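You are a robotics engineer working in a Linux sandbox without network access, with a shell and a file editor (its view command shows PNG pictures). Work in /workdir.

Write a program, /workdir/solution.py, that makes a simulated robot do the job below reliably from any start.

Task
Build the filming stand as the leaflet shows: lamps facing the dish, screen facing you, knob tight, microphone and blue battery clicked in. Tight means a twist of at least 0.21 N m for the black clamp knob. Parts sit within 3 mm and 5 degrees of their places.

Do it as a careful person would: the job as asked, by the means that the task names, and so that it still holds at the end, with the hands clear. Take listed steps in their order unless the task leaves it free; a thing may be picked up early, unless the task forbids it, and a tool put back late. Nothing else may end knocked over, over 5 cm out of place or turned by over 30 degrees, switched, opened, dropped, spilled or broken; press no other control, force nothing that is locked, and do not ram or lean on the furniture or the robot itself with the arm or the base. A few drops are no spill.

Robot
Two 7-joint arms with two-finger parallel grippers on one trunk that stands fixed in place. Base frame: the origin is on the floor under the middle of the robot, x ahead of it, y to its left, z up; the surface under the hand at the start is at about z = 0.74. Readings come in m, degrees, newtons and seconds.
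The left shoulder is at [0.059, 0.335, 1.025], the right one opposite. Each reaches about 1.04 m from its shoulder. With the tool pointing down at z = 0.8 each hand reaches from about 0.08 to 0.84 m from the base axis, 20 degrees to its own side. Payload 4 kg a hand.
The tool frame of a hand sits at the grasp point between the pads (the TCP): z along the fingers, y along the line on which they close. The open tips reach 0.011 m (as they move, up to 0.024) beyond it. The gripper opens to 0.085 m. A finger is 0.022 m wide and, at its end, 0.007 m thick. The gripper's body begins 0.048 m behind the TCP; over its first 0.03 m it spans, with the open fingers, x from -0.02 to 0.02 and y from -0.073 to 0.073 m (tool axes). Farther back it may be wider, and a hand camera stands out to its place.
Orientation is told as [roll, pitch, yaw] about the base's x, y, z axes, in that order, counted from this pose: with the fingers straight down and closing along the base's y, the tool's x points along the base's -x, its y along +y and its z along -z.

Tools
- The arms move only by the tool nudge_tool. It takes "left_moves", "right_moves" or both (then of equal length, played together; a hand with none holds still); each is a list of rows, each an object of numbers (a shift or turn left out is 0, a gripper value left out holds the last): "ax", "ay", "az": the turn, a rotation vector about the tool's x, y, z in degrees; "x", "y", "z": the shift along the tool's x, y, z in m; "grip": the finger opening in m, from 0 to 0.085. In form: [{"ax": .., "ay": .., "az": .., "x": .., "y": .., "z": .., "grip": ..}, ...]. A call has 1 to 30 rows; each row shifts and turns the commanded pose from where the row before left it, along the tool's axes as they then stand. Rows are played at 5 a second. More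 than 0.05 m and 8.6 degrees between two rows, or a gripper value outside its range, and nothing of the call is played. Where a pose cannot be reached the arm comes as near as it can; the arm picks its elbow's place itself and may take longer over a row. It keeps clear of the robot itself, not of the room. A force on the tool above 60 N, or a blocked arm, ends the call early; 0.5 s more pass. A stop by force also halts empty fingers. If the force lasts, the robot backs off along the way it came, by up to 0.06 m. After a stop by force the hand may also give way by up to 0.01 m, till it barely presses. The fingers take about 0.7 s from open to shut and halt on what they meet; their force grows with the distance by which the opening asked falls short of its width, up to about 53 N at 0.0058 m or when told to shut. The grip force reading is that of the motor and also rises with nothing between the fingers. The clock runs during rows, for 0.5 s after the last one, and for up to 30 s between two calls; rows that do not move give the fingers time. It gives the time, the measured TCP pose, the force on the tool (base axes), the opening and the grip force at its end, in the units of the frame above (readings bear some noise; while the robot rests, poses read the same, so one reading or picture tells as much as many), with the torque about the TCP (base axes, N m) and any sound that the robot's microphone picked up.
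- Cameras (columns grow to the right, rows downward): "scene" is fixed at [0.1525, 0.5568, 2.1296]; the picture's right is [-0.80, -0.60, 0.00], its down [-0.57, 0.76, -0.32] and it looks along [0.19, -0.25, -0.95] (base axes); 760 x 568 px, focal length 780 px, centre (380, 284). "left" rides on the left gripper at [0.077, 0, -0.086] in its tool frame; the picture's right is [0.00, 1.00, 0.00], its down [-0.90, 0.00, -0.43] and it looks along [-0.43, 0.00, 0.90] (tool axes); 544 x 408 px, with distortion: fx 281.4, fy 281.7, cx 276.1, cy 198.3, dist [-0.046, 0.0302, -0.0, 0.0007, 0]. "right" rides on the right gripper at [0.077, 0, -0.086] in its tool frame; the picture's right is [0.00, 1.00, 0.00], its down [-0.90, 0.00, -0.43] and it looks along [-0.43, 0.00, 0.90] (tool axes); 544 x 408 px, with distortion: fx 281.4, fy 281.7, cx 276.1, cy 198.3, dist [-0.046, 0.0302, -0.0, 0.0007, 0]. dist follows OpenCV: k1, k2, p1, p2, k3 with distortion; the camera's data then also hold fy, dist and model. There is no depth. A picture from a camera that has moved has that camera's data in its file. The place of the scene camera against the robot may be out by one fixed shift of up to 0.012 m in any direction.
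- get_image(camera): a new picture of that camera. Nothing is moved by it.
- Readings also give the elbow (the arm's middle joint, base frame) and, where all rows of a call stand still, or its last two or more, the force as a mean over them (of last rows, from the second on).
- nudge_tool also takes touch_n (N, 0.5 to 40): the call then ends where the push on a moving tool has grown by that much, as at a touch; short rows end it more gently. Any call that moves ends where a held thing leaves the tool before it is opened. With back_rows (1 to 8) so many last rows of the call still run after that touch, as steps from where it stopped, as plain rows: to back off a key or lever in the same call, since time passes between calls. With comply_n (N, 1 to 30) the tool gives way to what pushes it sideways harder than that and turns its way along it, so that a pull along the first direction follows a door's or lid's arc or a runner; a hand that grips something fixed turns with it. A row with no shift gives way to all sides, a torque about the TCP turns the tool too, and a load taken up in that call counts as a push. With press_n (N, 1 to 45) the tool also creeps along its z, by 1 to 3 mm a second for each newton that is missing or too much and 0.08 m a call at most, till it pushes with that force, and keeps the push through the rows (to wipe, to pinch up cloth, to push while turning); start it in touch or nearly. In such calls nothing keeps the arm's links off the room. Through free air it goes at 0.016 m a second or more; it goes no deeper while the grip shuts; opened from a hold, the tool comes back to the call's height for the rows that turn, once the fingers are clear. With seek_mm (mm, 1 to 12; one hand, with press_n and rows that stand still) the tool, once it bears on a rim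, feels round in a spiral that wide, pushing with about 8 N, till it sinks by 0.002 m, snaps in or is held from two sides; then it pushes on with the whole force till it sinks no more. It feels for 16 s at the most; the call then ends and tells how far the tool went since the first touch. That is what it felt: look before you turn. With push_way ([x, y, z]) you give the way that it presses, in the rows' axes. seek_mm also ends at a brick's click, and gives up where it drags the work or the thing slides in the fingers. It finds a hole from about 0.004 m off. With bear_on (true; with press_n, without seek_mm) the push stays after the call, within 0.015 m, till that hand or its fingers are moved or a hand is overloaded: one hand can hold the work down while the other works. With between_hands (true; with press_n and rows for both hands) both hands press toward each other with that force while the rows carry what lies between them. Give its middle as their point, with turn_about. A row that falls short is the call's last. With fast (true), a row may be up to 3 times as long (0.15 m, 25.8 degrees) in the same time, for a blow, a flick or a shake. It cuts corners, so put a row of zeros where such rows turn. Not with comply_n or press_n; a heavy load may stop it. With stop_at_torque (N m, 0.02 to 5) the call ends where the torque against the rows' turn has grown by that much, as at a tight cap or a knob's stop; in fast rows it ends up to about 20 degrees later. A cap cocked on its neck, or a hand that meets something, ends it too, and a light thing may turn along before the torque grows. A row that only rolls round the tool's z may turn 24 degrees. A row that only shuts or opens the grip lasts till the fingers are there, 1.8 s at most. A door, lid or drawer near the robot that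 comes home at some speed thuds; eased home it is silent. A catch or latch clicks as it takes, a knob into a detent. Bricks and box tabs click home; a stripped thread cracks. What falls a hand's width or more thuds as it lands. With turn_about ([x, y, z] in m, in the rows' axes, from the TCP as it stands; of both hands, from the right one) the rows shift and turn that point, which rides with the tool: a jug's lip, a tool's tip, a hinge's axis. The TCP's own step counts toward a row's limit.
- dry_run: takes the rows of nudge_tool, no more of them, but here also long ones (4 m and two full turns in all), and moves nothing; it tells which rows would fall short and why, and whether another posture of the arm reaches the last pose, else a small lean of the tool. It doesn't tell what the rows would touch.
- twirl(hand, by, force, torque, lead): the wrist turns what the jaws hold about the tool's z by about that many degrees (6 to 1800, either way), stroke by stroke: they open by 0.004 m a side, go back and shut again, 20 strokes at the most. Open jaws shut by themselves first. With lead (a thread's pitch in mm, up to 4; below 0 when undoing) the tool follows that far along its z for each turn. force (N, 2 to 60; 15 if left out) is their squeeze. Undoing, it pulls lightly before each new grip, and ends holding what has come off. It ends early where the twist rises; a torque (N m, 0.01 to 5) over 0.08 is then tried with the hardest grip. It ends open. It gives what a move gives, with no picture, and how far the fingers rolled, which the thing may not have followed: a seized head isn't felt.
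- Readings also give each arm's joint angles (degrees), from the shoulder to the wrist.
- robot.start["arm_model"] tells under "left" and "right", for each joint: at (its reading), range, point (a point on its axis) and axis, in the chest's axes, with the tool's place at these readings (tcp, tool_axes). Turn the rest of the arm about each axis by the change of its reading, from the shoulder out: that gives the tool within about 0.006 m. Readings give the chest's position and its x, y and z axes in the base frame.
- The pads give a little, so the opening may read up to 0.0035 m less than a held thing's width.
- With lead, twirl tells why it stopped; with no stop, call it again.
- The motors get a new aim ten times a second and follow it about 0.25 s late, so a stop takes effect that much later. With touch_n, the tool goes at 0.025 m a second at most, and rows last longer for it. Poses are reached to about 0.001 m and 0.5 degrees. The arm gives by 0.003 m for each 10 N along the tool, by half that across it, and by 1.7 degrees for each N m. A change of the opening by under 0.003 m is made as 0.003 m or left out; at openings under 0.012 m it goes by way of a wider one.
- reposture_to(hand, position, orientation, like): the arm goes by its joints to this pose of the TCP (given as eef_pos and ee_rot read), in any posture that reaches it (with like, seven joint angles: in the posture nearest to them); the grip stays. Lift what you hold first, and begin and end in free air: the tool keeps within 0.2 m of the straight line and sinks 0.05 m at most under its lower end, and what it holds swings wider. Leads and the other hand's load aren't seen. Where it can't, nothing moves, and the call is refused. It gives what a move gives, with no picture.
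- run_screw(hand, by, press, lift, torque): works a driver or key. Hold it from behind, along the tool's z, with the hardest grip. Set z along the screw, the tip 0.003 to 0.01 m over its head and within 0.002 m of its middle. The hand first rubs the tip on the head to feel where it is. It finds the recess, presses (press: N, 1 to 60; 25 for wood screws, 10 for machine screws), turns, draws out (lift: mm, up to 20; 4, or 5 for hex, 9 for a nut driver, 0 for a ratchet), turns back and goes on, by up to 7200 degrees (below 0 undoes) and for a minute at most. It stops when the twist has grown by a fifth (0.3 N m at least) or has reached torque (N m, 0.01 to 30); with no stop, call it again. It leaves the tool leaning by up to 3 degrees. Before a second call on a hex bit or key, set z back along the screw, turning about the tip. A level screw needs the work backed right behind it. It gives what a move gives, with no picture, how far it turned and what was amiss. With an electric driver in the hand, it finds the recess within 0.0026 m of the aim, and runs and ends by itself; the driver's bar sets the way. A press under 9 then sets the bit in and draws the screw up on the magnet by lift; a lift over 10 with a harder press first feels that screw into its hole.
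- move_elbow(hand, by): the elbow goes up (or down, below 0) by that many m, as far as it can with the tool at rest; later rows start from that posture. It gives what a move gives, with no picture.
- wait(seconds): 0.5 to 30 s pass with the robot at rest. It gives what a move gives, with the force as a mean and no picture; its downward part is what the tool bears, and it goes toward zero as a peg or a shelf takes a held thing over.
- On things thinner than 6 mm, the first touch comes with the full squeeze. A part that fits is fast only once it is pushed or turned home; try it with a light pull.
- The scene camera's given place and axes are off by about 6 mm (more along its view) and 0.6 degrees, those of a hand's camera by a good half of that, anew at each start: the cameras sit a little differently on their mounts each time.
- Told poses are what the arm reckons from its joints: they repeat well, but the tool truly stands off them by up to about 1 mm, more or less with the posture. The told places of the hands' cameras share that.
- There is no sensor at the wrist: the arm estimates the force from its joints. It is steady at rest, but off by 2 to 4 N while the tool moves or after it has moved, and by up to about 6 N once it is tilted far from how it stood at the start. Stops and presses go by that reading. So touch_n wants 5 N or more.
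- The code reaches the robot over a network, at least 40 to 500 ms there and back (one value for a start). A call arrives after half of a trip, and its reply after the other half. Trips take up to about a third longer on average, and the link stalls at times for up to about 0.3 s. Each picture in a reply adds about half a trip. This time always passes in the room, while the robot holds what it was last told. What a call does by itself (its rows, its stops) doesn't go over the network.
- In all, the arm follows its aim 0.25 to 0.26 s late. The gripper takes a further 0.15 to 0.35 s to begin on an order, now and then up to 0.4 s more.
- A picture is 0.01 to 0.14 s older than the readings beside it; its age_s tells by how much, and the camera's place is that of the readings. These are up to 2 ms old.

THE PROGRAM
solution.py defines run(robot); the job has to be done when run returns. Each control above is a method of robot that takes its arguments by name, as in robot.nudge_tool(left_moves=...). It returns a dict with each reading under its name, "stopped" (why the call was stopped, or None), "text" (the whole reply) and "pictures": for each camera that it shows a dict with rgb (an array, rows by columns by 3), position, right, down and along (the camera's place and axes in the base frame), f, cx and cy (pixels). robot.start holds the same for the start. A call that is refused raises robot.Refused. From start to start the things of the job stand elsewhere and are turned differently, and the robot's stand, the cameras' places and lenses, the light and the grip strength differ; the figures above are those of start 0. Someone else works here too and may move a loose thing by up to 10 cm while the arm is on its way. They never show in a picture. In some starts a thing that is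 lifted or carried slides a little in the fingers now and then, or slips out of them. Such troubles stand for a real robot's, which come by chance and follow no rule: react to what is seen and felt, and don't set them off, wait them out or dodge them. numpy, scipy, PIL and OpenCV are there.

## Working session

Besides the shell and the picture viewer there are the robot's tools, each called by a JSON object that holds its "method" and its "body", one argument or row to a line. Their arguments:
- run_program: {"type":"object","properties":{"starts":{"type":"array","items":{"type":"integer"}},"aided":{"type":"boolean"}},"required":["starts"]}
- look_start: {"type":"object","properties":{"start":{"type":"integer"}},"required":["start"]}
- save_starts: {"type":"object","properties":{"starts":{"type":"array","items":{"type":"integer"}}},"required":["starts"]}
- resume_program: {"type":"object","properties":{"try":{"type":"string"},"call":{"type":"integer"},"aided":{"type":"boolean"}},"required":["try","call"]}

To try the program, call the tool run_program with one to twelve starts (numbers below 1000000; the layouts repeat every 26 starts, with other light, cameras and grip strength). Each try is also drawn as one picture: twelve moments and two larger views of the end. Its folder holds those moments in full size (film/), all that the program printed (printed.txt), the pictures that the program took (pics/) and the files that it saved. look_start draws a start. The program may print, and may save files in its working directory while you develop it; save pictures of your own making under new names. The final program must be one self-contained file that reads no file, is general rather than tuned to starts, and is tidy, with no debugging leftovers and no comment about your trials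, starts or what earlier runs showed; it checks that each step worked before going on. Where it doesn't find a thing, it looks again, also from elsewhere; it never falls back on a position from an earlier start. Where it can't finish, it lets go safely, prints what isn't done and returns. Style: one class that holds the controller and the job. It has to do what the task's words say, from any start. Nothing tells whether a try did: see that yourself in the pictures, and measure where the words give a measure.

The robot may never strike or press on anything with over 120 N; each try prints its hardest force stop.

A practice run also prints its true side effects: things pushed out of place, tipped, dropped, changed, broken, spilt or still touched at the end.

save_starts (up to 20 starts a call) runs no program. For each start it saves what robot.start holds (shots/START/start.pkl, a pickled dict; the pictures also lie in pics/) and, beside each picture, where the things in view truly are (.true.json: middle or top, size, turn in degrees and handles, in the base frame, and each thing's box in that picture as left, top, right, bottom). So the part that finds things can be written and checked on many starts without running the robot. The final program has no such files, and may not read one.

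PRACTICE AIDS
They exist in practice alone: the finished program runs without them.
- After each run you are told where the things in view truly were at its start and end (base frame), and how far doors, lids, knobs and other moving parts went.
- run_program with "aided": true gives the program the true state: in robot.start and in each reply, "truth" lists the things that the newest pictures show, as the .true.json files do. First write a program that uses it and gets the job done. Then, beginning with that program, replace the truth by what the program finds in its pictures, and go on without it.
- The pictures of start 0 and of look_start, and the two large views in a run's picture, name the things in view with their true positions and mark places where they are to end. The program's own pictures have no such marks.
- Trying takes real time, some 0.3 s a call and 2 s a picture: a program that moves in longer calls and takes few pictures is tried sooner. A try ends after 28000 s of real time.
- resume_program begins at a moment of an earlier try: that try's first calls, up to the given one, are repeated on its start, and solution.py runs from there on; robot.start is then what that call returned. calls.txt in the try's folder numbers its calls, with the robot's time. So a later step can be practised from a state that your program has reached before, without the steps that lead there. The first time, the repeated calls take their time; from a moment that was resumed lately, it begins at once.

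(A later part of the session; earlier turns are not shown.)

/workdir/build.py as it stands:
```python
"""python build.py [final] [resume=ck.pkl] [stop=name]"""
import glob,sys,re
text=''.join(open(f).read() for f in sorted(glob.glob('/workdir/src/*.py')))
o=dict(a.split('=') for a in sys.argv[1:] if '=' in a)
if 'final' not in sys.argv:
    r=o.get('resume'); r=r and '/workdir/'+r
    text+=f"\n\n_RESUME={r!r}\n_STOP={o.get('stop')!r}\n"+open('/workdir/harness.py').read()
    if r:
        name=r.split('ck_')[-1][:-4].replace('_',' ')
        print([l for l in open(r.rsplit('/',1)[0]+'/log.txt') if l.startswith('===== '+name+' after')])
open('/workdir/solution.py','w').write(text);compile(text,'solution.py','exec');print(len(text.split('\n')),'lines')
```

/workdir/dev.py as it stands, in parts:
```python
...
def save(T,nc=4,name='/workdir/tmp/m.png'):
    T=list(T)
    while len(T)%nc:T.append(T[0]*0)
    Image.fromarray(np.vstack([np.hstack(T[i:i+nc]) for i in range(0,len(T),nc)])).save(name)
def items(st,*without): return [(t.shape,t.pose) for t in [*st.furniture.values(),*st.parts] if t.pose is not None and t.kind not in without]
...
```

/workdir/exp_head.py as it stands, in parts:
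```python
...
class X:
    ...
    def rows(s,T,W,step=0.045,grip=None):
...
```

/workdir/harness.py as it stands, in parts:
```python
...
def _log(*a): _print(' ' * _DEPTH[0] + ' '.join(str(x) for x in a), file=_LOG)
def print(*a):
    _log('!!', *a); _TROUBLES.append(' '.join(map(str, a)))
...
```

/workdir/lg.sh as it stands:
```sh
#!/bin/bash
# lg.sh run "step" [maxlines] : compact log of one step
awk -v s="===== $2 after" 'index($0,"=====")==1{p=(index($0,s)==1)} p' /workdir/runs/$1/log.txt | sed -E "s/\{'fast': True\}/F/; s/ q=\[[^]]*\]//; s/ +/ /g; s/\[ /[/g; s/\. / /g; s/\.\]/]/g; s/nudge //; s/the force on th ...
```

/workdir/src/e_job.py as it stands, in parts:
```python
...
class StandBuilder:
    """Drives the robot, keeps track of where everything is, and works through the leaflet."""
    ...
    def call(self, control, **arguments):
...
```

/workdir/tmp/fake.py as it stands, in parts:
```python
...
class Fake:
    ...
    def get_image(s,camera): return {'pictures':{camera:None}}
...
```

{"method": "run_program", "body": {
  "starts": [157,159,161,163,164,165,166,168,170,172,174,181]
}}

```text
start 157: the program ran to its end; ended at 2069 s after 1256 calls; force stops 0; side effects: none; picture: runs/039_start157/film.png
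truly, at the start (base frame, m): camera stand base middle [0.433, 0.077, 0.772], turned 7.0 degrees; small tasting dish middle [0.347, 0.257, 0.763], turned 82.0 degrees; white reflector card middle [0.519, 0.468, 0.79], turned -94.0 degrees; blue monitor middle [0.508, 0.314, 0.807], turned -94.0 degrees; white power bank middle [0.681, 0.346, 0.75], turned 89.0 degrees; square column middle [0.6, 0.493, 0.843], turned -94.0 degrees; red boom middle [0.437, 0.429, 0.766], turned -175.0 degrees; small black camera middle [0.442, -0.183, 0.773], turned 171.0 degrees; orange windshield middle [0.504, -0.41, 0.762], turned 34.0 degrees; lamp stalk middle [0.595, 0.408, 0.795], turned -94.0 degrees; grey lamp head middle [0.33, -0.17, 0.775], turned -5.0 degrees; yellow lamp battery middle [0.479, -0.048, 0.746], turned 1.0 degrees; lamp diffuser middle [0.593, -0.13, 0.781], turned -90.0 degrees; lamp stalk middle [0.591, 0.348, 0.795], turned -94.0 degrees; grey lamp head middle [0.364, -0.23, 0.775], turned 162.0 degrees; yellow lamp battery middle [0.62, -0.193, 0.77], turned -105.0 degrees
truly, at the end (base frame, m): camera stand base middle [0.471, 0.102, 0.772], turned -91.0 degrees; small tasting dish middle [0.442, 0.102, 0.768], turned -10.0 degrees; white reflector card middle [0.499, 0.102, 0.795], turned -91.0 degrees; blue monitor middle [0.545, 0.179, 0.812], turned -91.0 degrees; white power bank middle [0.542, 0.024, 0.797], turned -91.0 degrees; square column middle [0.6, 0.493, 0.843], turned -94.0 degrees; red boom middle [0.437, 0.429, 0.766], turned -175.0 degrees; small black camera middle [0.433, -0.198, 0.773], turned 173.0 degrees; orange windshield middle [0.504, -0.416, 0.763], turned 35.0 degrees; lamp stalk middle [0.44, 0.003, 0.8],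 turned -91.0 degrees; grey lamp head middle [0.443, 0.2, 0.85], turned -1.0 degrees; yellow lamp battery middle [0.393, -0.064, 0.746], turned 56.0 degrees; lamp diffuser middle [0.442, 0.187, 0.86], turned 179.0 degrees; grey lamp head middle [0.439, 0.006, 0.85], turned 179.0 degrees; yellow lamp battery middle [0.443, 0.205, 0.873], turned 179.0 degrees; lamp diffuser middle [0.44, 0.019, 0.86], turned -1.0 degrees
left lamp: the head is not as it was
right lamp: the head is not as it was
left diffuser: the diffuser is not as it was
right diffuser: the diffuser is not as it was
left lamp battery: the yellow battery is not as it was
gave up on the right lamp battery
Not done: right lamp battery, column, boom, knob, microphone, camera, windshield, blue battery
troubles=16 calls=1256 t=2069 real=2534 cpu=317

start 159: the program ran to its end; ended at 2833 s after 1221 calls; force stops 0; side effects: fr lamp1 on the floor; picture: runs/039_start159/film.png
truly, at the start (base frame, m): camera stand base middle [0.668, 0.08, 0.772], turned -90.0 degrees; small tasting dish middle [0.487, 0.265, 0.763], turned -64.0 degrees; white reflector card middle [0.668, 0.465, 0.79], turned -90.0 degrees; blue monitor middle [0.668, 0.31, 0.807], turned -90.0 degrees; white power bank middle [0.802, 0.561, 0.782], turned -31.0 degrees; square column middle [0.748, 0.495, 0.843], turned -90.0 degrees; red boom middle [0.582, 0.437, 0.766], turned -14.0 degrees; small black camera middle [0.615, -0.449, 0.76], turned 156.0 degrees; orange windshield middle [0.565, -0.455, 0.759], turned -169.0 degrees; lamp stalk middle [0.748, 0.41, 0.795], turned -90.0 degrees; grey lamp head middle [0.552, -0.104, 0.775], turned -128.0 degrees; yellow lamp battery middle [0.783,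 -0.408, 0.76], turned -58.0 degrees; lamp diffuser middle [0.734, -0.134, 0.781], turned -86.0 degrees; lamp stalk middle [0.748, 0.35, 0.795], turned -90.0 degrees; grey lamp head middle [0.449, -0.292, 0.77], turned -118.0 degrees; yellow lamp battery middle [0.487, -0.185, 0.77], turned -149.0 degrees
truly, at the end (base frame, m): camera stand base middle [0.548, 0.076, 0.772], turned -90.0 degrees; small tasting dish middle [0.518, 0.076, 0.768], turned 9.0 degrees; white reflector card middle [0.576, 0.076, 0.795], turned -90.0 degrees; blue monitor middle [0.62, 0.154, 0.812], turned -90.0 degrees; white power bank middle [0.62, -0.003, 0.797], turned -90.0 degrees; square column middle [0.748, 0.495, 0.843], turned -90.0 degrees; red boom middle [0.582, 0.437, 0.766], turned -14.0 degrees; small black camera middle [0.566, -0.153, 0.773], turned -150.0 degrees; orange windshield middle [0.566, -0.455, 0.758], turned -168.0 degrees; lamp stalk middle [0.518, -0.024, 0.8], turned -90.0 degrees; grey lamp head middle [0.519, 0.172, 0.85], turned 0.0 degrees; yellow lamp battery middle [0.783, -0.408, 0.76], turned -58.0 degrees; lamp diffuser middle [0.734, -0.134, 0.781], turned -86.0 degrees; lamp stalk middle [0.519, 0.176, 0.8], turned 180.0 degrees; grey lamp head middle [0.45, 0.074, 0.018], turned -123.0 degrees; yellow lamp battery middle [0.487, -0.185, 0.77], turned -149.0 degrees
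right lamp: the head slipped out of the right hand
right lamp: the head is nowhere to be seen
right lamp: the head is nowhere to be seen
right lamp: the head is nowhere to be seen
right lamp: the head does not go into its seat
gave up on the right lamp
Not done: right lamp, left diffuser, right diffuser, left lamp battery, right lamp battery, column, boom, knob
troubles=11 calls=1221 t=2833 real=4286 cpu=1532

start 161: the program ran to its end; ended at 1399 s after 672 calls; force stops 0; side effects: none; picture: runs/039_start161/film.png
truly, at the start (base frame, m): camera stand base middle [0.572, 0.072, 0.772], turned -92.0 degrees; small tasting dish middle [0.458, 0.259, 0.763], turned 65.0 degrees; white reflector card middle [0.568, 0.465, 0.79], turned -90.0 degrees; blue monitor middle [0.568, 0.31, 0.807], turned -90.0 degrees; white power bank middle [0.648, 0.275, 0.792], turned -90.0 degrees; square column middle [0.648, 0.495, 0.843], turned -90.0 degrees; red boom middle [0.466, 0.42, 0.766], turned -23.0 degrees; small black camera middle [0.352, -0.414, 0.766], turned -158.0 degrees; orange windshield middle [0.651, -0.288, 0.768], turned 170.0 degrees; lamp stalk middle [0.648, 0.41, 0.795], turned -90.0 degrees; grey lamp head middle [0.396, -0.127, 0.775], turned -179.0 degrees; yellow lamp battery middle [0.496, -0.428, 0.755], turned -95.0 degrees; lamp diffuser middle [0.636, -0.133, 0.781], turned -89.0 degrees; lamp stalk middle [0.648, 0.35, 0.795], turned -90.0 degrees; grey lamp head middle [0.582, -0.364, 0.775], turned -118.0 degrees; yellow lamp battery middle [0.593, -0.236, 0.77], turned -44.0 degrees
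truly, at the end (base frame, m): camera stand base middle [0.526, 0.073, 0.772], turned -91.0 degrees; small tasting dish middle [0.496, 0.073, 0.768], turned -4.0 degrees; white reflector card middle [0.554, 0.073, 0.795], turned -91.0 degrees; blue monitor middle [0.599, 0.15, 0.812], turned -91.0 degrees; white power bank middle [0.597, -0.006, 0.797], turned -91.0 degrees; square column middle [0.595, 0.073, 0.848], turned -91.0 degrees; red boom middle [0.562, 0.074, 0.917], turned -91.0 degrees; small black camera middle [0.494, 0.076, 0.929], turned 89.0 degrees; orange windshield middle [0.64, 0.073, 0.973], turned 126.0 degrees; grey lamp head middle [0.498, 0.17, 0.85], turned -1.0 degrees; yellow lamp battery middle [0.494, -0.029, 0.873], turned 178.0 degrees; lamp diffuser middle [0.495, -0.011, 0.86], turned -2.0 degrees; grey lamp head middle [0.495, -0.023, 0.85], turned 178.0 degrees; yellow lamp battery middle [0.498, 0.175, 0.873], turned 179.0 degrees; lamp diffuser middle [0.497, 0.158, 0.86], turned 179.0 degrees; black clamp knob middle [0.594, 0.073, 0.943], turned 16.0 degrees
windshield: the windshield is not as it was
blue battery: the blue battery did not click
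The filming stand is built.
troubles=3 calls=672 t=1399 real=2158 cpu=130

start 163: the program ran to its end; ended at 1402 s after 675 calls; force stops 0; side effects: none; picture: runs/039_start163/film.png
truly, at the start (base frame, m): camera stand base middle [0.647, 0.043, 0.772], turned -90.0 degrees; small tasting dish middle [0.49, 0.232, 0.763], turned -94.0 degrees; white reflector card middle [0.668, 0.415, 0.79], turned -90.0 degrees; blue monitor middle [0.668, 0.26, 0.807], turned -90.0 degrees; white power bank middle [0.748, 0.225, 0.792], turned -90.0 degrees; square column middle [0.748, 0.445, 0.843], turned -90.0 degrees; red boom middle [0.542, 0.467, 0.766], turned 83.0 degrees; small black camera middle [0.617, -0.415, 0.774], turned -155.0 degrees; orange windshield middle [0.695, -0.438, 0.768], turned 19.0 degrees; lamp stalk middle [0.748, 0.36, 0.795], turned -90.0 degrees; grey lamp head middle [0.614, -0.207, 0.775], turned 101.0 degrees; yellow lamp battery middle [0.762, -0.301, 0.77], turned 78.0 degrees; lamp diffuser middle [0.735, -0.195, 0.781], turned -90.0 degrees; lamp stalk middle [0.748, 0.3, 0.795], turned -90.0 degrees; grey lamp head middle [0.477, -0.307, 0.775], turned 107.0 degrees; yellow lamp battery middle [0.779, -0.349, 0.77], turned 69.0 degrees
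truly, at the end (base frame, m): camera stand base middle [0.548, 0.028, 0.772], turned -90.0 degrees; small tasting dish middle [0.518, 0.028, 0.768], turned -23.0 degrees; white reflector card middle [0.573, 0.028, 0.795], turned -90.0 degrees; blue monitor middle [0.62, 0.106, 0.812], turned -90.0 degrees; white power bank middle [0.619, -0.05, 0.797], turned -90.0 degrees; square column middle [0.617, 0.027, 0.848], turned -90.0 degrees; red boom middle [0.584, 0.027, 0.917], turned -90.0 degrees; small black camera middle [0.516, 0.028, 0.929], turned -90.0 degrees; orange windshield middle [0.662, 0.026, 0.973], turned 133.0 degrees; grey lamp head middle [0.517, -0.069, 0.85], turned 180.0 degrees; yellow lamp battery middle [0.517, -0.073, 0.873], turned 180.0 degrees; lamp diffuser middle [0.517, -0.056, 0.86], turned 180.0 degrees; grey lamp head middle [0.519, 0.124, 0.85], turned -1.0 degrees; yellow lamp battery middle [0.518, 0.13, 0.873], turned 179.0 degrees; lamp diffuser middle [0.518, 0.112, 0.86], turned -1.0 degrees; black clamp knob middle [0.616, 0.027, 0.943], turned 83.0 degrees
right diffuser: the diffuser slipped out of the right hand
blue battery: the right hand did not get hold of the blue battery
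The filming stand is built.
troubles=3 calls=675 t=1402 real=2112 cpu=139

start 164: the program ran to its end; ended at 1638 s after 667 calls; force stops 0; side effects: none; picture: runs/039_start164/film.png
truly, at the start (base frame, m): camera stand base middle [0.567, -0.02, 0.772], turned -95.0 degrees; small tasting dish middle [0.424, 0.214, 0.763], turned 165.0 degrees; white reflector card middle [0.61, 0.365, 0.79], turned -91.0 degrees; blue monitor middle [0.608, 0.21, 0.807], turned -91.0 degrees; white power bank middle [0.751, 0.259, 0.782], turned 94.0 degrees; square column middle [0.69, 0.394, 0.843], turned -91.0 degrees; red boom middle [0.514, 0.323, 0.766], turned 179.0 degrees; small black camera middle [0.528, -0.333, 0.773], turned -75.0 degrees; orange windshield middle [0.641, -0.403, 0.768], turned -107.0 degrees; lamp stalk middle [0.689, 0.309, 0.795], turned -91.0 degrees; grey lamp head middle [0.562, -0.205, 0.775], turned 176.0 degrees; yellow lamp battery middle [0.417, -0.155, 0.76], turned 71.0 degrees; lamp diffuser middle [0.693, -0.23, 0.781], turned -90.0 degrees; lamp stalk middle [0.688, 0.249, 0.795], turned -91.0 degrees; grey lamp head middle [0.615, -0.528, 0.758], turned -13.0 degrees; yellow lamp battery middle [0.72, -0.533, 0.746], turned 170.0 degrees
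truly, at the end (base frame, m): camera stand base middle [0.526, -0.011, 0.772], turned -91.0 degrees; small tasting dish middle [0.497, -0.01, 0.768], turned 97.0 degrees; white reflector card middle [0.552, -0.011, 0.795], turned -91.0 degrees; blue monitor middle [0.599, 0.066, 0.812], turned -91.0 degrees; white power bank middle [0.597, -0.09, 0.797], turned 89.0 degrees; square column middle [0.596, -0.012, 0.848], turned -91.0 degrees; red boom middle [0.562, -0.012, 0.917], turned -91.0 degrees; small black camera middle [0.495, -0.012, 0.929], turned -91.0 degrees; orange windshield middle [0.641, -0.013, 0.973], turned -132.0 degrees; grey lamp head middle [0.498, 0.087, 0.85], turned -2.0 degrees; yellow lamp battery middle [0.498, 0.092, 0.873], turned -2.0 degrees; lamp diffuser middle [0.496, -0.095, 0.86], turned 0.0 degrees; lamp stalk middle [0.498, 0.09, 0.8], turned -91.0 degrees; grey lamp head middle [0.495, -0.107, 0.85], turned 180.0 degrees; yellow lamp battery middle [0.496, -0.112, 0.873], turned 0.0 degrees; lamp diffuser middle [0.498, 0.075, 0.86], turned -2.0 degrees
windshield: the windshield is not as it was
blue battery: the blue battery did not click
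The filming stand is built.
troubles=3 calls=667 t=1638 real=2361 cpu=120

start 165: the program ran to its end; ended at 1439 s after 691 calls; force stops 0; side effects: none; picture: runs/039_start165/film.png
truly, at the start (base frame, m): camera stand base middle [0.699, 0.078, 0.772], turned 2.0 degrees; small tasting dish middle [0.512, 0.27, 0.763], turned -174.0 degrees; white reflector card middle [0.71, 0.45, 0.79], turned -95.0 degrees; blue monitor middle [0.697, 0.295, 0.807], turned -95.0 degrees; white power bank middle [0.65, 0.273, 0.792], turned -113.0 degrees; square column middle [0.793, 0.473, 0.843], turned -95.0 degrees; red boom middle [0.534, 0.455, 0.766], turned 151.0 degrees; small black camera middle [0.577, -0.441, 0.76], turned 20.0 degrees; orange windshield middle [0.647, -0.121, 0.768], turned -84.0 degrees; lamp stalk middle [0.785, 0.388, 0.795], turned -95.0 degrees; grey lamp head middle [0.536, -0.105, 0.775], turned -5.0 degrees; yellow lamp battery middle [0.676, -0.05, 0.746], turned -1.0 degrees; lamp diffuser middle [0.784, -0.134, 0.781], turned -91.0 degrees; lamp stalk middle [0.78, 0.328, 0.795], turned -95.0 degrees; grey lamp head middle [0.62, -0.2, 0.775], turned -114.0 degrees; yellow lamp battery middle [0.564, -0.21, 0.77], turned -50.0 degrees
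truly, at the end (base frame, m): camera stand base middle [0.598, 0.076, 0.772], turned -90.0 degrees; small tasting dish middle [0.569, 0.075, 0.768], turned 119.0 degrees; white reflector card middle [0.622, 0.075, 0.795], turned -90.0 degrees; blue monitor middle [0.67, 0.154, 0.812], turned -90.0 degrees; white power bank middle [0.671, -0.002, 0.797], turned 89.0 degrees; square column middle [0.668, 0.077, 0.848], turned -90.0 degrees; red boom middle [0.635, 0.077, 0.917], turned -90.0 degrees; small black camera middle [0.567, 0.078, 0.929], turned 90.0 degrees; orange windshield middle [0.713, 0.078, 0.973], turned -82.0 degrees; lamp stalk middle [0.569, -0.024, 0.8], turned -90.0 degrees; grey lamp head middle [0.568, 0.172, 0.85], turned 0.0 degrees; yellow lamp battery middle [0.569, -0.025, 0.873], turned -180.0 degrees; lamp diffuser middle [0.569, -0.009, 0.86], turned 0.0 degrees; grey lamp head middle [0.569, -0.021, 0.85], turned -180.0 degrees; yellow lamp battery middle [0.568, 0.177, 0.873], turned -179.0 degrees; lamp diffuser middle [0.568, 0.16, 0.86], turned 0.0 degrees
blue battery: the blue battery did not click
The filming stand is built.
troubles=2 calls=691 t=1438 real=2243 cpu=135

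start 166: the program ran to its end; ended at 1402 s after 581 calls; force stops 0; side effects: none; picture: runs/039_start166/film.png
truly, at the start (base frame, m): camera stand base middle [0.505, -0.007, 0.772], turned 171.0 degrees; small tasting dish middle [0.423, 0.19, 0.763], turned -90.0 degrees; white reflector card middle [0.568, 0.365, 0.79], turned -90.0 degrees; blue monitor middle [0.568, 0.21, 0.807], turned -90.0 degrees; white power bank middle [0.498, 0.178, 0.792], turned 0.0 degrees; square column middle [0.648, 0.395, 0.843], turned -90.0 degrees; red boom middle [0.473, 0.323, 0.766], turned -180.0 degrees; small black camera middle [0.43, -0.307, 0.773], turned -147.0 degrees; orange windshield middle [0.622, -0.493, 0.768], turned 72.0 degrees; lamp stalk middle [0.648, 0.31, 0.795], turned -90.0 degrees; grey lamp head middle [0.724, -0.29, 0.771], turned 35.0 degrees; yellow lamp battery middle [0.444, -0.477, 0.77], turned 57.0 degrees; lamp diffuser middle [0.655, -0.243, 0.781], turned -92.0 degrees; lamp stalk middle [0.648, 0.25, 0.795], turned -90.0 degrees; grey lamp head middle [0.552, -0.278, 0.775], turned -19.0 degrees; yellow lamp battery middle [0.468, -0.19, 0.77], turned -17.0 degrees
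truly, at the end (base frame, m): camera stand base middle [0.506, -0.026, 0.772], turned -90.0 degrees; small tasting dish middle [0.476, -0.026, 0.768], turned -93.0 degrees; white reflector card middle [0.532, -0.026, 0.795], turned -90.0 degrees; blue monitor middle [0.578, 0.053, 0.812], turned -90.0 degrees; white power bank middle [0.578, -0.104, 0.797], turned -90.0 degrees; square column middle [0.575, -0.026, 0.848], turned -90.0 degrees; red boom middle [0.542, -0.027, 0.917], turned -90.0 degrees; small black camera middle [0.475, -0.027, 0.929], turned -90.0 degrees; orange windshield middle [0.62, -0.027, 0.973], turned 77.0 degrees; grey lamp head middle [0.476, -0.123, 0.85], turned 179.0 degrees; yellow lamp battery middle [0.476, 0.076, 0.873], turned 180.0 degrees; lamp diffuser middle [0.475, -0.11, 0.86], turned 179.0 degrees; grey lamp head middle [0.476, 0.071, 0.85], turned 0.0 degrees; yellow lamp battery middle [0.476, -0.127, 0.873], turned 179.0 degrees; lamp diffuser middle [0.476, 0.059, 0.86], turned 180.0 degrees; black clamp knob middle [0.575, -0.027, 0.943], turned 147.0 degrees
The filming stand is built.
troubles=1 calls=581 t=1402 real=2025 cpu=108

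start 168: the program ran to its end; ended at 1216 s after 543 calls; force stops 0; side effects: none; picture: runs/039_start168/film.png
truly, at the start (base frame, m): camera stand base middle [0.55, 0.032, 0.772], turned -88.0 degrees; small tasting dish middle [0.373, 0.168, 0.759], turned 24.0 degrees; white reflector card middle [0.568, 0.415, 0.79], turned -90.0 degrees; blue monitor middle [0.568, 0.26, 0.807], turned -90.0 degrees; white power bank middle [0.473, 0.221, 0.792], turned 86.0 degrees; square column middle [0.648, 0.445, 0.843], turned -90.0 degrees; red boom middle [0.492, 0.359, 0.766], turned -7.0 degrees; small black camera middle [0.492, -0.284, 0.773], turned 124.0 degrees; orange windshield middle [0.575, -0.482, 0.756], turned 16.0 degrees; lamp stalk middle [0.648, 0.36, 0.795], turned -90.0 degrees; grey lamp head middle [0.725, -0.389, 0.758], turned -74.0 degrees; yellow lamp battery middle [0.588, -0.2, 0.77], turned 104.0 degrees; lamp diffuser middle [0.643, -0.18, 0.781], turned -90.0 degrees; lamp stalk middle [0.648, 0.3, 0.795], turned -90.0 degrees; grey lamp head middle [0.355, -0.099, 0.765], turned -116.0 degrees; yellow lamp battery middle [0.397, -0.227, 0.77], turned -38.0 degrees
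truly, at the end (base frame, m): camera stand base middle [0.55, 0.032, 0.772], turned -88.0 degrees; small tasting dish middle [0.52, 0.031, 0.768], turned -45.0 degrees; white reflector card middle [0.574, 0.032, 0.795], turned -88.0 degrees; blue monitor middle [0.619, 0.112, 0.812], turned -88.0 degrees; white power bank middle [0.625, -0.044, 0.797], turned 92.0 degrees; square column middle [0.619, 0.034, 0.848], turned -88.0 degrees; red boom middle [0.586, 0.032, 0.917], turned -88.0 degrees; small black camera middle [0.518, 0.029, 0.929], turned 92.0 degrees; orange windshield middle [0.665, 0.035, 0.973], turned 116.0 degrees; grey lamp head middle [0.524, -0.066, 0.85], turned -179.0 degrees; yellow lamp battery middle [0.517, 0.132, 0.873], turned -178.0 degrees; lamp diffuser middle [0.523, -0.054, 0.86], turned -179.0 degrees; grey lamp head middle [0.516, 0.127, 0.85], turned 2.0 degrees; yellow lamp battery middle [0.525, -0.071, 0.873], turned -180.0 degrees; lamp diffuser middle [0.517, 0.115, 0.86], turned -178.0 degrees; black clamp knob middle [0.619, 0.033, 0.943], turned 20.0 degrees
The filming stand is built.
troubles=1 calls=543 t=1215 real=2095 cpu=186

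start 170: the program ran to its end; ended at 1382 s after 642 calls; force stops 0; side effects: none; picture: runs/039_start170/film.png
truly, at the start (base frame, m): camera stand base middle [0.592, 0.133, 0.772], turned -173.0 degrees; small tasting dish middle [0.406, 0.316, 0.759], turned 13.0 degrees; white reflector card middle [0.607, 0.509, 0.79], turned -88.0 degrees; blue monitor middle [0.614, 0.354, 0.807], turned -88.0 degrees; white power bank middle [0.529, 0.298, 0.792], turned -87.0 degrees; square column middle [0.686, 0.542, 0.843], turned -88.0 degrees; red boom middle [0.477, 0.473, 0.766], turned -94.0 degrees; small black camera middle [0.463, -0.063, 0.773], turned -88.0 degrees; orange windshield middle [0.553, -0.207, 0.768], turned 144.0 degrees; lamp stalk middle [0.689, 0.457, 0.795], turned -88.0 degrees; grey lamp head middle [0.52, -0.124, 0.775], turned -91.0 degrees; yellow lamp battery middle [0.779, -0.065, 0.746], turned 92.0 degrees; lamp diffuser middle [0.693, -0.08, 0.781], turned -90.0 degrees; lamp stalk middle [0.692, 0.397, 0.795], turned -88.0 degrees; grey lamp head middle [0.465, -0.362, 0.771], turned 132.0 degrees; yellow lamp battery middle [0.456, -0.18, 0.77], turned -13.0 degrees
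truly, at the end (base frame, m): camera stand base middle [0.522, 0.12, 0.772], turned -90.0 degrees; small tasting dish middle [0.493, 0.12, 0.768], turned -110.0 degrees; white reflector card middle [0.548, 0.121, 0.795], turned -90.0 degrees; blue monitor middle [0.594, 0.198, 0.812], turned -90.0 degrees; white power bank middle [0.594, 0.042, 0.797], turned -90.0 degrees; square column middle [0.592, 0.12, 0.848], turned -90.0 degrees; red boom middle [0.558, 0.12, 0.917], turned -90.0 degrees; small black camera middle [0.491, 0.121, 0.929], turned -90.0 degrees; orange windshield middle [0.638, 0.119, 0.973], turned 170.0 degrees; lamp stalk middle [0.492, 0.021, 0.8], turned -90.0 degrees; grey lamp head middle [0.493, 0.217, 0.85], turned 0.0 degrees; yellow lamp battery middle [0.493, 0.019, 0.873], turned -1.0 degrees; lamp diffuser middle [0.493, 0.036, 0.86], turned 179.0 degrees; grey lamp head middle [0.492, 0.024, 0.85], turned 179.0 degrees; yellow lamp battery middle [0.493, 0.221, 0.873], turned 0.0 degrees; lamp diffuser middle [0.493, 0.204, 0.86], turned 180.0 degrees
The filming stand is built.
troubles=1 calls=642 t=1382 real=2206 cpu=152

start 172: the program ran to its end; ended at 1512 s after 634 calls; force stops 0; side effects: none; picture: runs/039_start172/film.png
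truly, at the start (base frame, m): camera stand base middle [0.477, 0.117, 0.772], turned -4.0 degrees; small tasting dish middle [0.449, 0.292, 0.763], turned -19.0 degrees; white reflector card middle [0.51, 0.485, 0.79], turned -91.0 degrees; blue monitor middle [0.507, 0.33, 0.807], turned -91.0 degrees; white power bank middle [0.587, 0.293, 0.792], turned -91.0 degrees; square column middle [0.59, 0.513, 0.843], turned -91.0 degrees; red boom middle [0.414, 0.444, 0.766], turned 179.0 degrees; small black camera middle [0.529, -0.33, 0.773], turned 111.0 degrees; orange windshield middle [0.42, -0.36, 0.758], turned 82.0 degrees; lamp stalk middle [0.589, 0.428, 0.795], turned -91.0 degrees; grey lamp head middle [0.356, -0.103, 0.775], turned -13.0 degrees; yellow lamp battery middle [0.34, -0.042, 0.77], turned -161.0 degrees; lamp diffuser middle [0.593, -0.08, 0.781], turned -90.0 degrees; lamp stalk middle [0.588, 0.368, 0.795], turned -91.0 degrees; grey lamp head middle [0.361, -0.251, 0.775], turned 30.0 degrees; yellow lamp battery middle [0.351, -0.317, 0.77], turned 101.0 degrees
truly, at the end (base frame, m): camera stand base middle [0.476, 0.118, 0.772], turned -90.0 degrees; small tasting dish middle [0.447, 0.118, 0.768], turned -13.0 degrees; white reflector card middle [0.502, 0.118, 0.795], turned -90.0 degrees; blue monitor middle [0.547, 0.196, 0.812], turned -90.0 degrees; white power bank middle [0.548, 0.04, 0.797], turned -90.0 degrees; square column middle [0.545, 0.118, 0.848], turned -90.0 degrees; red boom middle [0.512, 0.119, 0.917], turned -90.0 degrees; small black camera middle [0.444, 0.119, 0.929], turned 90.0 degrees; orange windshield middle [0.59, 0.119, 0.973], turned 11.0 degrees; lamp stalk middle [0.446, 0.018, 0.8],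 turned -90.0 degrees; grey lamp head middle [0.446, 0.214, 0.85], turned 0.0 degrees; yellow lamp battery middle [0.445, 0.22, 0.873], turned 1.0 degrees; lamp diffuser middle [0.446, 0.202, 0.86], turned -179.0 degrees; lamp stalk middle [0.446, 0.218, 0.8], turned -90.0 degrees; grey lamp head middle [0.446, 0.021, 0.85], turned -179.0 degrees; yellow lamp battery middle [0.446, 0.016, 0.873], turned -179.0 degrees
right lamp: the head is not as it was
right lamp battery: the left hand did not arrive: it fell short
The filming stand is built.
troubles=3 calls=634 t=1512 real=2140 cpu=117

start 174: the program ran to its end; ended at 1409 s after 623 calls; force stops 0; side effects: none; picture: runs/039_start174/film.png
truly, at the start (base frame, m): camera stand base middle [0.618, 0.032, 0.772], turned -92.0 degrees; small tasting dish middle [0.439, 0.187, 0.763], turned 162.0 degrees; white reflector card middle [0.618, 0.415, 0.79], turned -90.0 degrees; blue monitor middle [0.618, 0.26, 0.807], turned -90.0 degrees; white power bank middle [0.808, 0.299, 0.75], turned -95.0 degrees; square column middle [0.698, 0.445, 0.843], turned -90.0 degrees; red boom middle [0.502, 0.462, 0.766], turned 154.0 degrees; small black camera middle [0.585, -0.5, 0.76], turned 157.0 degrees; orange windshield middle [0.443, -0.198, 0.768], turned -165.0 degrees; grey lamp head middle [0.413, -0.101, 0.771], turned -43.0 degrees; yellow lamp battery middle [0.471, -0.355, 0.77], turned 67.0 degrees; lamp diffuser middle [0.693, -0.18, 0.781], turned -90.0 degrees; lamp stalk middle [0.698, 0.3, 0.795], turned -90.0 degrees; grey lamp head middle [0.772, -0.466, 0.758], turned -112.0 degrees; yellow lamp battery middle [0.45, -0.28, 0.77], turned 98.0 degrees; lamp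 diffuser middle [0.693, -0.27, 0.781], turned -90.0 degrees
truly, at the end (base frame, m): camera stand base middle [0.549, 0.026, 0.772], turned -91.0 degrees; small tasting dish middle [0.52, 0.026, 0.768], turned -127.0 degrees; white reflector card middle [0.574, 0.026, 0.795], turned -91.0 degrees; blue monitor middle [0.621, 0.104, 0.812], turned -91.0 degrees; white power bank middle [0.62, -0.052, 0.797], turned 89.0 degrees; square column middle [0.618, 0.026, 0.848], turned -91.0 degrees; red boom middle [0.585, 0.026, 0.917], turned -91.0 degrees; small black camera middle [0.517, 0.027, 0.929], turned 89.0 degrees; orange windshield middle [0.663, 0.025, 0.973], turned 140.0 degrees; grey lamp head middle [0.52, 0.123, 0.85], turned -1.0 degrees; yellow lamp battery middle [0.518, -0.075, 0.873], turned -2.0 degrees; lamp diffuser middle [0.518, -0.058, 0.86], turned -1.0 degrees; grey lamp head middle [0.518, -0.07, 0.85], turned 179.0 degrees; yellow lamp battery middle [0.52, 0.127, 0.873], turned 179.0 degrees; lamp diffuser middle [0.52, 0.11, 0.86], turned 179.0 degrees; black clamp knob middle [0.617, 0.026, 0.943], turned 53.0 degrees
The filming stand is built.
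troubles=1 calls=623 t=1409 real=2329 cpu=237

start 181: the program ran to its end; ended at 1440 s after 662 calls; force stops 0; side effects: none; picture: runs/039_start181/film.png
truly, at the start (base frame, m): camera stand base middle [0.618, 0.08, 0.772], turned -90.0 degrees; small tasting dish middle [0.442, 0.253, 0.763], turned 161.0 degrees; white reflector card middle [0.614, 0.462, 0.79], turned -90.0 degrees; blue monitor middle [0.615, 0.307, 0.807], turned -90.0 degrees; white power bank middle [0.662, 0.303, 0.792], turned -97.0 degrees; square column middle [0.694, 0.492, 0.843], turned -90.0 degrees; red boom middle [0.52, 0.419, 0.766], turned -180.0 degrees; small black camera middle [0.636, -0.197, 0.774], turned 18.0 degrees; orange windshield middle [0.577, -0.081, 0.768], turned 74.0 degrees; lamp stalk middle [0.695, 0.407, 0.795], turned -90.0 degrees; grey lamp head middle [0.395, -0.336, 0.765], turned -84.0 degrees; yellow lamp battery middle [0.511, -0.167, 0.77], turned -79.0 degrees; lamp diffuser middle [0.69, -0.132, 0.781], turned -90.0 degrees; lamp stalk middle [0.695, 0.347, 0.795], turned -90.0 degrees; grey lamp head middle [0.427, -0.259, 0.775], turned -16.0 degrees; yellow lamp battery middle [0.729, -0.125, 0.77], turned 64.0 degrees
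truly, at the end (base frame, m): camera stand base middle [0.52, 0.076, 0.772], turned -90.0 degrees; small tasting dish middle [0.491, 0.076, 0.768], turned -130.0 degrees; white reflector card middle [0.548, 0.076, 0.795], turned -90.0 degrees; blue monitor middle [0.592, 0.154, 0.812], turned -90.0 degrees; white power bank middle [0.592, -0.002, 0.797], turned -90.0 degrees; square column middle [0.589, 0.076, 0.848], turned -90.0 degrees; red boom middle [0.556, 0.077, 0.917], turned -90.0 degrees; small black camera middle [0.489, 0.077, 0.929], turned 89.0 degrees; orange windshield middle [0.636, 0.077, 0.973], turned 33.0 degrees; grey lamp head middle [0.489, -0.021, 0.85], turned 180.0 degrees; yellow lamp battery middle [0.49, 0.178, 0.873], turned 180.0 degrees; lamp diffuser middle [0.489, -0.008, 0.86], turned 0.0 degrees; lamp stalk middle [0.489, -0.024, 0.8], turned -90.0 degrees; grey lamp head middle [0.49, 0.173, 0.85], turned 0.0 degrees; yellow lamp battery middle [0.489, -0.026, 0.873], turned 0.0 degrees; lamp diffuser middle [0.49, 0.16, 0.86], turned 180.0 degrees
blue battery: the blue battery did not click
The filming stand is built.
troubles=2 calls=662 t=1440 real=2314 cpu=157
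```

```bash
cd /workdir && cp solution.py tmp/solution_039.py; grep -n '!!\|=====' runs/039_start157/log.txt | cut -c1-150; W=190 ./lg.sh 039_start157 base 200 | grep -v repos | head -40
```

```text
66:===== base after call 63 t=111 real=421
117:===== reflector card after call 102 t=186 real=512
155:===== dish after call 124 t=230 real=570
191:===== monitor after call 144 t=260 real=606
228:===== power bank after call 165 t=294 real=650
282:===== left stalk after call 199 t=362 real=736
323:===== right stalk after call 222 t=406 real=791
361:===== left lamp after call 244 t=440 real=835
369:!! left lamp: the head is not as it was
429:===== right lamp after call 281 t=514 real=933
436:!! right lamp: the head is not as it was
487:===== left diffuser after call 315 t=568 real=994
497:!! left diffuser: the diffuser is not as it was
558:===== right diffuser after call 359 t=648 real=1075
565:!! right diffuser: the diffuser is not as it was
617:===== left lamp battery after call 394 t=706 real=1132
627:!! left lamp battery: the yellow battery is not as it was
684:===== right lamp battery after call 429 t=763 real=1191
694:!! right lamp battery: the yellow battery is not as it was
769:!! right lamp battery: the yellow battery is nowhere to be seen
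848:!! right lamp battery: the yellow battery is nowhere to be seen
918:!! right lamp battery: the yellow battery is nowhere to be seen
988:!! right lamp battery: the yellow battery is nowhere to be seen
1067:!! right lamp battery: the yellow battery is nowhere to be seen
1140:!! right lamp battery: the yellow battery is nowhere to be seen
1214:!! right lamp battery: the yellow battery is nowhere to be seen
1286:!! right lamp battery: the yellow battery is nowhere to be seen
1287:!! gave up on the right lamp battery
1296:!! Not done: right lamp battery, column, boom, knob, microphone, camera, windshield, blue battery
===== base after call 63 real=421
> place_base
 > plan_base [0.43 0.08] -97.3932
 < plan_base cpu=3.0 .
 > carry_base .
 > unwind left
 #64 l n=7 F p=[410.2 613 1069.6] r=[0 0 90] F=[0.8 0.4 0.8] w=85.3 g=0 
 > unwind right
 #66 r n=3 F p=[409.9 -447.5 1070.4] r=[0 0 -90] F=[0.1 0.2 0.9] w=85.3 g=0 
 > reach_round left base@[432.9 77.6 740.1][0.1 0.1 7.4] grasp([-100 -30 44][180 0 0] w=24 c=0.3)
 #70 l n=12 F p=[340 35 812.4] r=[0 0 -172] F=[0.1 0.3 0.4] w=85.3 g=0 
 #71 move_ l n=0 {'by': 0.3} p=[340.1 35 812.7] r=[0 0 -172] F=[0.7 0.3 -1.8] w=85.3 g=0 left hand out of reach, approached as far as the arm can: row 1
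 ~ 0072_001_reach_round_base d=[0.2 0 0 ][0 0 0] due=2726 e=0.73 c=0.83
 #73 l n=3 p=[337.6 35.3 814.1] r=[0 0 -173] F=[1.3 0 -1.9] w=46.5 g=0 
 #74 l n=8 {t8} p=[337.4 35 783.9] r=[0 0 -173] F=[0.3 0.1 0.8] w=46.5 g=0 
 > reach_round right base@[433.1 77.6 740.1][0.1 0.1 7.3] grasp([98.7 -30 41.5][180 15 0] w=24 c=0.4)
 #75 r n=11 F p=[533.8 61.3 814.2] r=[0 -15 -173] F=[0.2 -1.5 0.9] w=85.3 g=0 
 ~ 0076_002_reach_round_base d=[0 0.4 0 ][0 0 0.1] due=3339 e=0.61 c=0.82
 #77 r n=3 p=[535.4 60.5 811.2] r=[0 -15 -172] F=[0.9 -1 0.1] w=46.5 g=0 
 #78 r n=8 {t8} p=[535.1 60.5 781.4] r=[0 -15 -173] F=[-1 0.8 0.2] w=46.5 g=0 
 #79 l n=2 p=[337.5 34.6 784 ] r=[0 0 -173] F=[0 0.8 0.1] w=24.8 g=42 
 #80 r n=2 p=[535.2 60.3 781.8] r=[0 -15 -173] F=[-2.1 -1.3 0.1] w=24.8 g=42 
 #81 l n=30 p=[350.2 168.7 808.1] r=[0 0 125] F=[-2.2 0.8 -11.3] w=24.8 g=42 
 #82 l n=23 p=[442.9 203.6 793.2] r=[0 0 89] F=[-4.2 3.9 10.5] w=24.8 g=42 
 #83 l n=2 p=[442.8 202.1 784.3] r=[0 -1 90] F=[0.8 0.4 -1 ] w=42.5 g=0 
 #84 l n=4 p=[443.1 202.2 834.2] r=[0 -1 90] F=[1.7 0.3 -2.1] w=42.5 g=0 
 #85 r n=4 p=[442.4 2 831.1] r=[0 -15 90] F=[0.4 0.1 1.5] w=42.5 g=0 
 > unwind left
 #86 l n=9 F p=[409.8 614.3 1068.2] r=[0 0 90] F=[0.9 -1.3 -1.3] w=42.5 g=0 
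 > unwind right
 #89 r n=13 F p=[410 -448 1070.2] r=[0 0 -90] F=[-2.7 1.4 0.2] w=42.5 g=0 
 > find_base_again
 #96 l n=2 p=[410 612.4 1069.9] r=[0 0 90] F=[0.3 0.2 0.1] w=85.3 g=0 
 #97 l n=8 F p=[431.8 252 957 ] r=[0 35 105] F=[-2.1 1.8 -1.1] w=85.3 g=0 
 #99 l n=6 F p=[403.5 92.7 997 ] r=[-12 -10 60] F=[1.9 1.3 -1.1] w=85.3 g=0 
 #101 l n=4 F p=[471.8 60 1002.4] r=[0 -10 90] F=[1.6 0.5 0.9] w=85.3 g=0 
 ~ 0102_003_find_base_again_base d=[0.2 0.3 0 ][0 0 0.2] due=7495 e=0.74 c=0.97
 ~ 0102_004_find_base_again_base d=[0 0 0][0 0 0] due=7496 e=0.74 c=0.97
< place_base cpu=5.2 None
```

View /workdir/runs/039_start157/film.png

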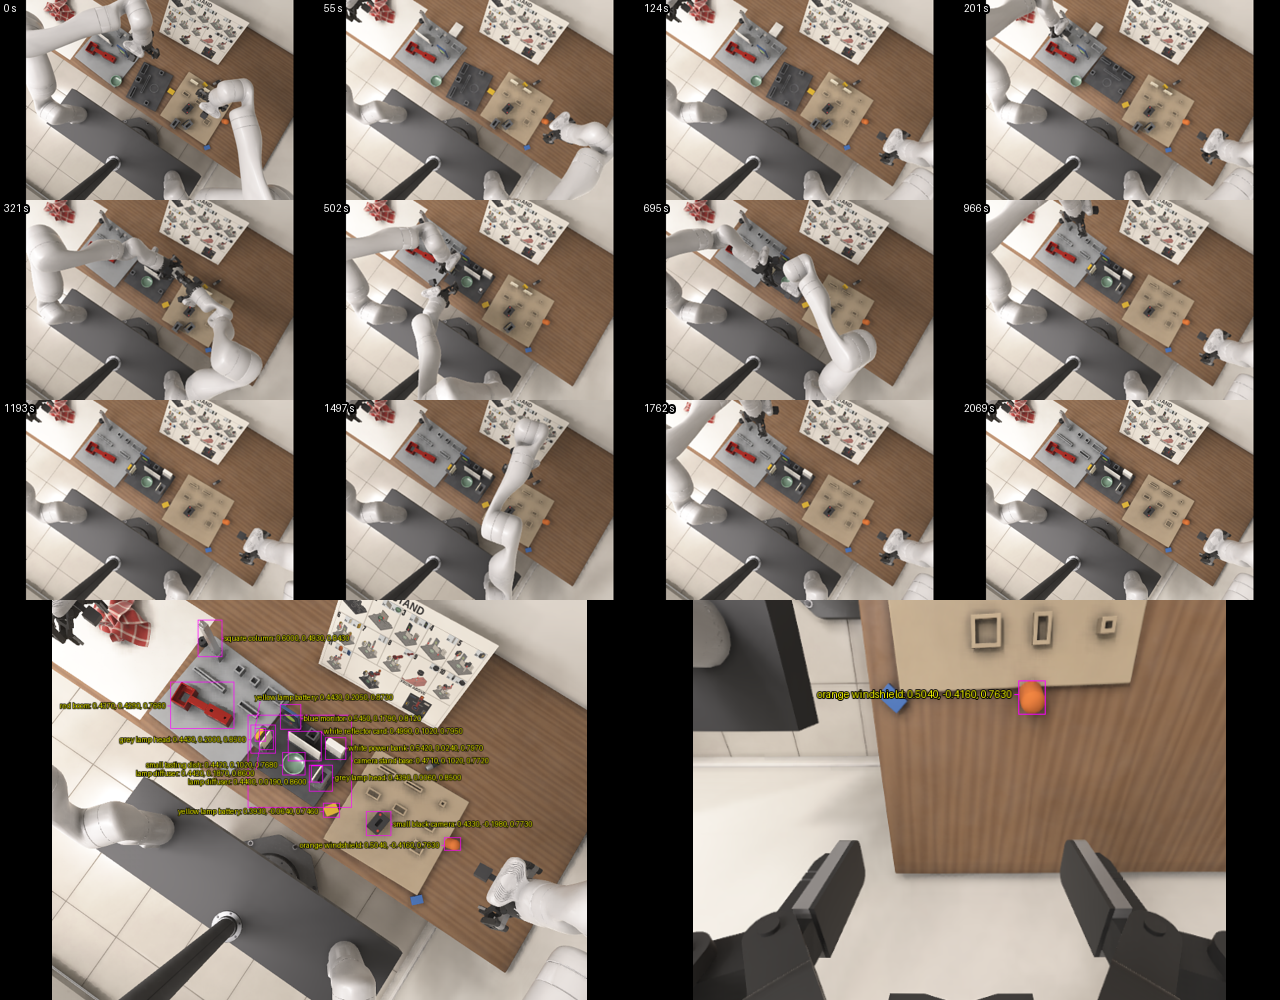

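```bash
cd /workdir && cat > solution.py <<'E'
import numpy as np
from PIL import Image
def run(robot):
    ims=[]
    for c in ('left','right','scene'):
        r=robot.get_image(camera=c); ims.append(r['pictures'][c]['rgb'])
        import pickle; pickle.dump(r,open(f'r_{c}.pkl','wb'))
    for t in r['truth']['things'] if isinstance(r['truth'],dict) else r['truth']:
        if 'base' in t['name'] or 'yellow' in t['name']: print({k:v for k,v in t.items() if k in('name','centre','size','turn','tilt')})
    for h in ('left','right'): print(robot.start[h+'_eef_pos'],robot.start[h+'_ee_rot'],robot.start[h+'_wrist_force'],robot.start[h+'_wrist_torque'],robot.start[h+'_width'])
    Image.fromarray(np.hstack([ims[0][::-1,::-1],ims[1][::-1,::-1]])).save('both.png')
E
sed -n 95,260p src/c_z_search.py | grep -n "def is_buried" -A14; grep -n "def is_buried" -A14 src/c_z_search.py | head -20; grep -n "def refitted" -A22 src/c_z_search.py
```

```text
324:def is_buried(shape, t, known):
325-    """Whether a pose would have the shape sunk in the table or in something else, or something else sunk in it."""
326-    points = apply(t, shape.skin[::len(shape.skin) // 400 + 1])
327-    sunk, swallowed = points[:, 2] < TABLE - 3 * MM, 0
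328-    for other, where in known:
329-        sunk |= boxes_hold(placed(other.hull if len(other.drums) else other.solids, where), points, 2.5 * MM if other.floor else MM)
330-        swallowed += boxes_hold(placed(shape.solids, t), apply(where, other.skin), 2.5 * MM).sum() * other.step ** 2
331-        if other is shape and pose_distances(shape, where[None], t)[0] < 0.4 * shape.radius:
332-            return True
333-    return max(sunk.mean(), swallowed / len(shape.skin) / shape.step ** 2) > 0.05
334-
335-
336-def search(shape, views, known, low, high, effort):
337-    """The likeliest pose of a loose part between two corners, or None."""
338-    results = []
388:def refitted(shape, t, views, known, belief, sizes, freedom, about=None):
389-    """A pose measured anew: the fit from where it was, unless a search so many metres round it does clearly better."""
390-    def result(start, slide=0):
391-        found = judged(shape, fitted(shape, start, views, known, belief, slide, about=about), views, known)
392-        found.moved = pose_distances(shape, found.pose[None], t)[0]
393-        return found
394-
395-    near = result(t, 3)
396-    starts = [narrowed(shape, scattered(shape, t[None], 900, size, freedom), views, 0.5 * size, freedom, len(sizes), size) for size in sizes]
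397-    better = [far for far in map(result, np.concatenate(starts))
398-              if far.evidence > near.evidence + 0.15 * abs(near.evidence) + 5
399-              and far.edges > near.edges + min(8 * far.moved, 0.17) and far.colours > near.colours - 0.15]
400-    return max(better, key=lambda found: found.evidence * found.edges, default=near)
401-
402-
403-def nearest_alike(shape, t, like):
404-    """Of the poses in which a shape looks as it does at t, the one turned most like `like`."""
405-    alike = t @ shape.symmetries
406-    t = alike[np.argmin(angle_of(inverse(like) @ alike))]
407-    return t @ pose(turn(EZ, heading((inverse(t) @ like)[:, 0]))) if shape.folds == ROUND else t
```

{"method": "resume_program", "body": {
  "try": "039_start157",
  "call": 81,
  "aided": true
}}

```text
start 157: the program ran to its end; ended at 152 s after 3 calls; force stops 0; side effects: fr base is still touched; picture: runs/040_start157/film.png
truly, at the start (base frame, m): camera stand base middle [0.433, 0.077, 0.772], turned 7.0 degrees; small tasting dish middle [0.347, 0.257, 0.763], turned 82.0 degrees; white reflector card middle [0.519, 0.468, 0.79], turned -94.0 degrees; blue monitor middle [0.508, 0.314, 0.807], turned -94.0 degrees; white power bank middle [0.681, 0.346, 0.75], turned 89.0 degrees; square column middle [0.6, 0.493, 0.843], turned -94.0 degrees; red boom middle [0.437, 0.429, 0.766], turned -175.0 degrees; small black camera middle [0.442, -0.183, 0.773], turned 171.0 degrees; orange windshield middle [0.504, -0.41, 0.762], turned 34.0 degrees; lamp stalk middle [0.595, 0.408, 0.795], turned -94.0 degrees; grey lamp head middle [0.33, -0.17, 0.775], turned -5.0 degrees; yellow lamp battery middle [0.479, -0.048, 0.746], turned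 1.0 degrees; lamp diffuser middle [0.593, -0.13, 0.781], turned -90.0 degrees; lamp stalk middle [0.591, 0.348, 0.795], turned -94.0 degrees; grey lamp head middle [0.364, -0.23, 0.775], turned 162.0 degrees; yellow lamp battery middle [0.62, -0.193, 0.77], turned -105.0 degrees
truly, at the end (base frame, m): camera stand base middle [0.433, 0.104, 0.782], turned -55.0 degrees; small tasting dish middle [0.347, 0.257, 0.763], turned 82.0 degrees; white reflector card middle [0.519, 0.468, 0.79], turned -94.0 degrees; blue monitor middle [0.508, 0.314, 0.807], turned -94.0 degrees; white power bank middle [0.681, 0.346, 0.75], turned 89.0 degrees; square column middle [0.6, 0.493, 0.843], turned -94.0 degrees; red boom middle [0.437, 0.429, 0.766], turned -175.0 degrees; small black camera middle [0.433, -0.198, 0.773], turned 173.0 degrees; orange windshield middle [0.504, -0.416, 0.763], turned 35.0 degrees; lamp stalk middle [0.595, 0.408, 0.795], turned -94.0 degrees; grey lamp head middle [0.32, -0.19, 0.775], turned -2.0 degrees; yellow lamp battery middle [0.406, -0.063, 0.746], turned 27.0 degrees; lamp diffuser middle [0.581, -0.139, 0.781], turned -87.0 degrees; lamp stalk middle [0.591, 0.348, 0.795], turned -94.0 degrees; grey lamp head middle [0.357, -0.248, 0.775], turned 165.0 degrees; yellow lamp battery middle [0.611, -0.2, 0.77], turned -103.0 degrees
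{'name': 'camera stand base', 'centre': [0.433, 0.104, 0.782], 'size': [0.244, 0.2, 0.065], 'tilt': 5}
{'name': 'yellow lamp battery', 'centre': [0.406, -0.063, 0.746], 'size': [0.03, 0.012, 0.04], 'tilt': 90}
{'name': 'yellow lamp battery', 'centre': [0.611, -0.2, 0.77], 'size': [0.03, 0.012, 0.04], 'tilt': 0}
[0.3502, 0.1688, 0.8079] [0.0, -0.2, 125.1] [-2.2, -0.8, -11.3] [-0.12, -0.07, -0.1] 0.0248
[0.4655, 0.0051, 0.8032] [-0.2, -14.9, 124.7] [1.8, 2.1, 0.4] [-0.05, -0.14, -0.31] 0.0248
```

```bash
cd /workdir && sed -n '81,82p' runs/039_start157/calls.txt | cut -c1-200; python build.py resume=runs/039_start157/ck_base.pkl "stop=reflector card" && cat >> solution.py <<'E'

def _pt(self, rows, **options):
    stopped = None; n = 30 if len(rows) < 2 else 4
    for first in range(0, max(map(len, rows.values()), default=0), n):
        if not stopped:
            stopped = self.call('nudge_tool', **{f'{hand}_moves': rows[hand][first:first + n] for hand in rows}, **options)['stopped']
            if n == 4: _log('RR', np.round(self.tools['right'][:3,3]*1000,1), self.readings['right_wrist_force'], self.readings['right_wrist_torque'], self.readings['left_wrist_force'], self.readings['left_wrist_torque'])
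    return stopped
StandBuilder.play_together = _pt
E
```

```text
81 151.1 s nudge_tool
82 156.3 s nudge_tool
['===== base after call 63 t=111 real=421\n']
2914 lines
```

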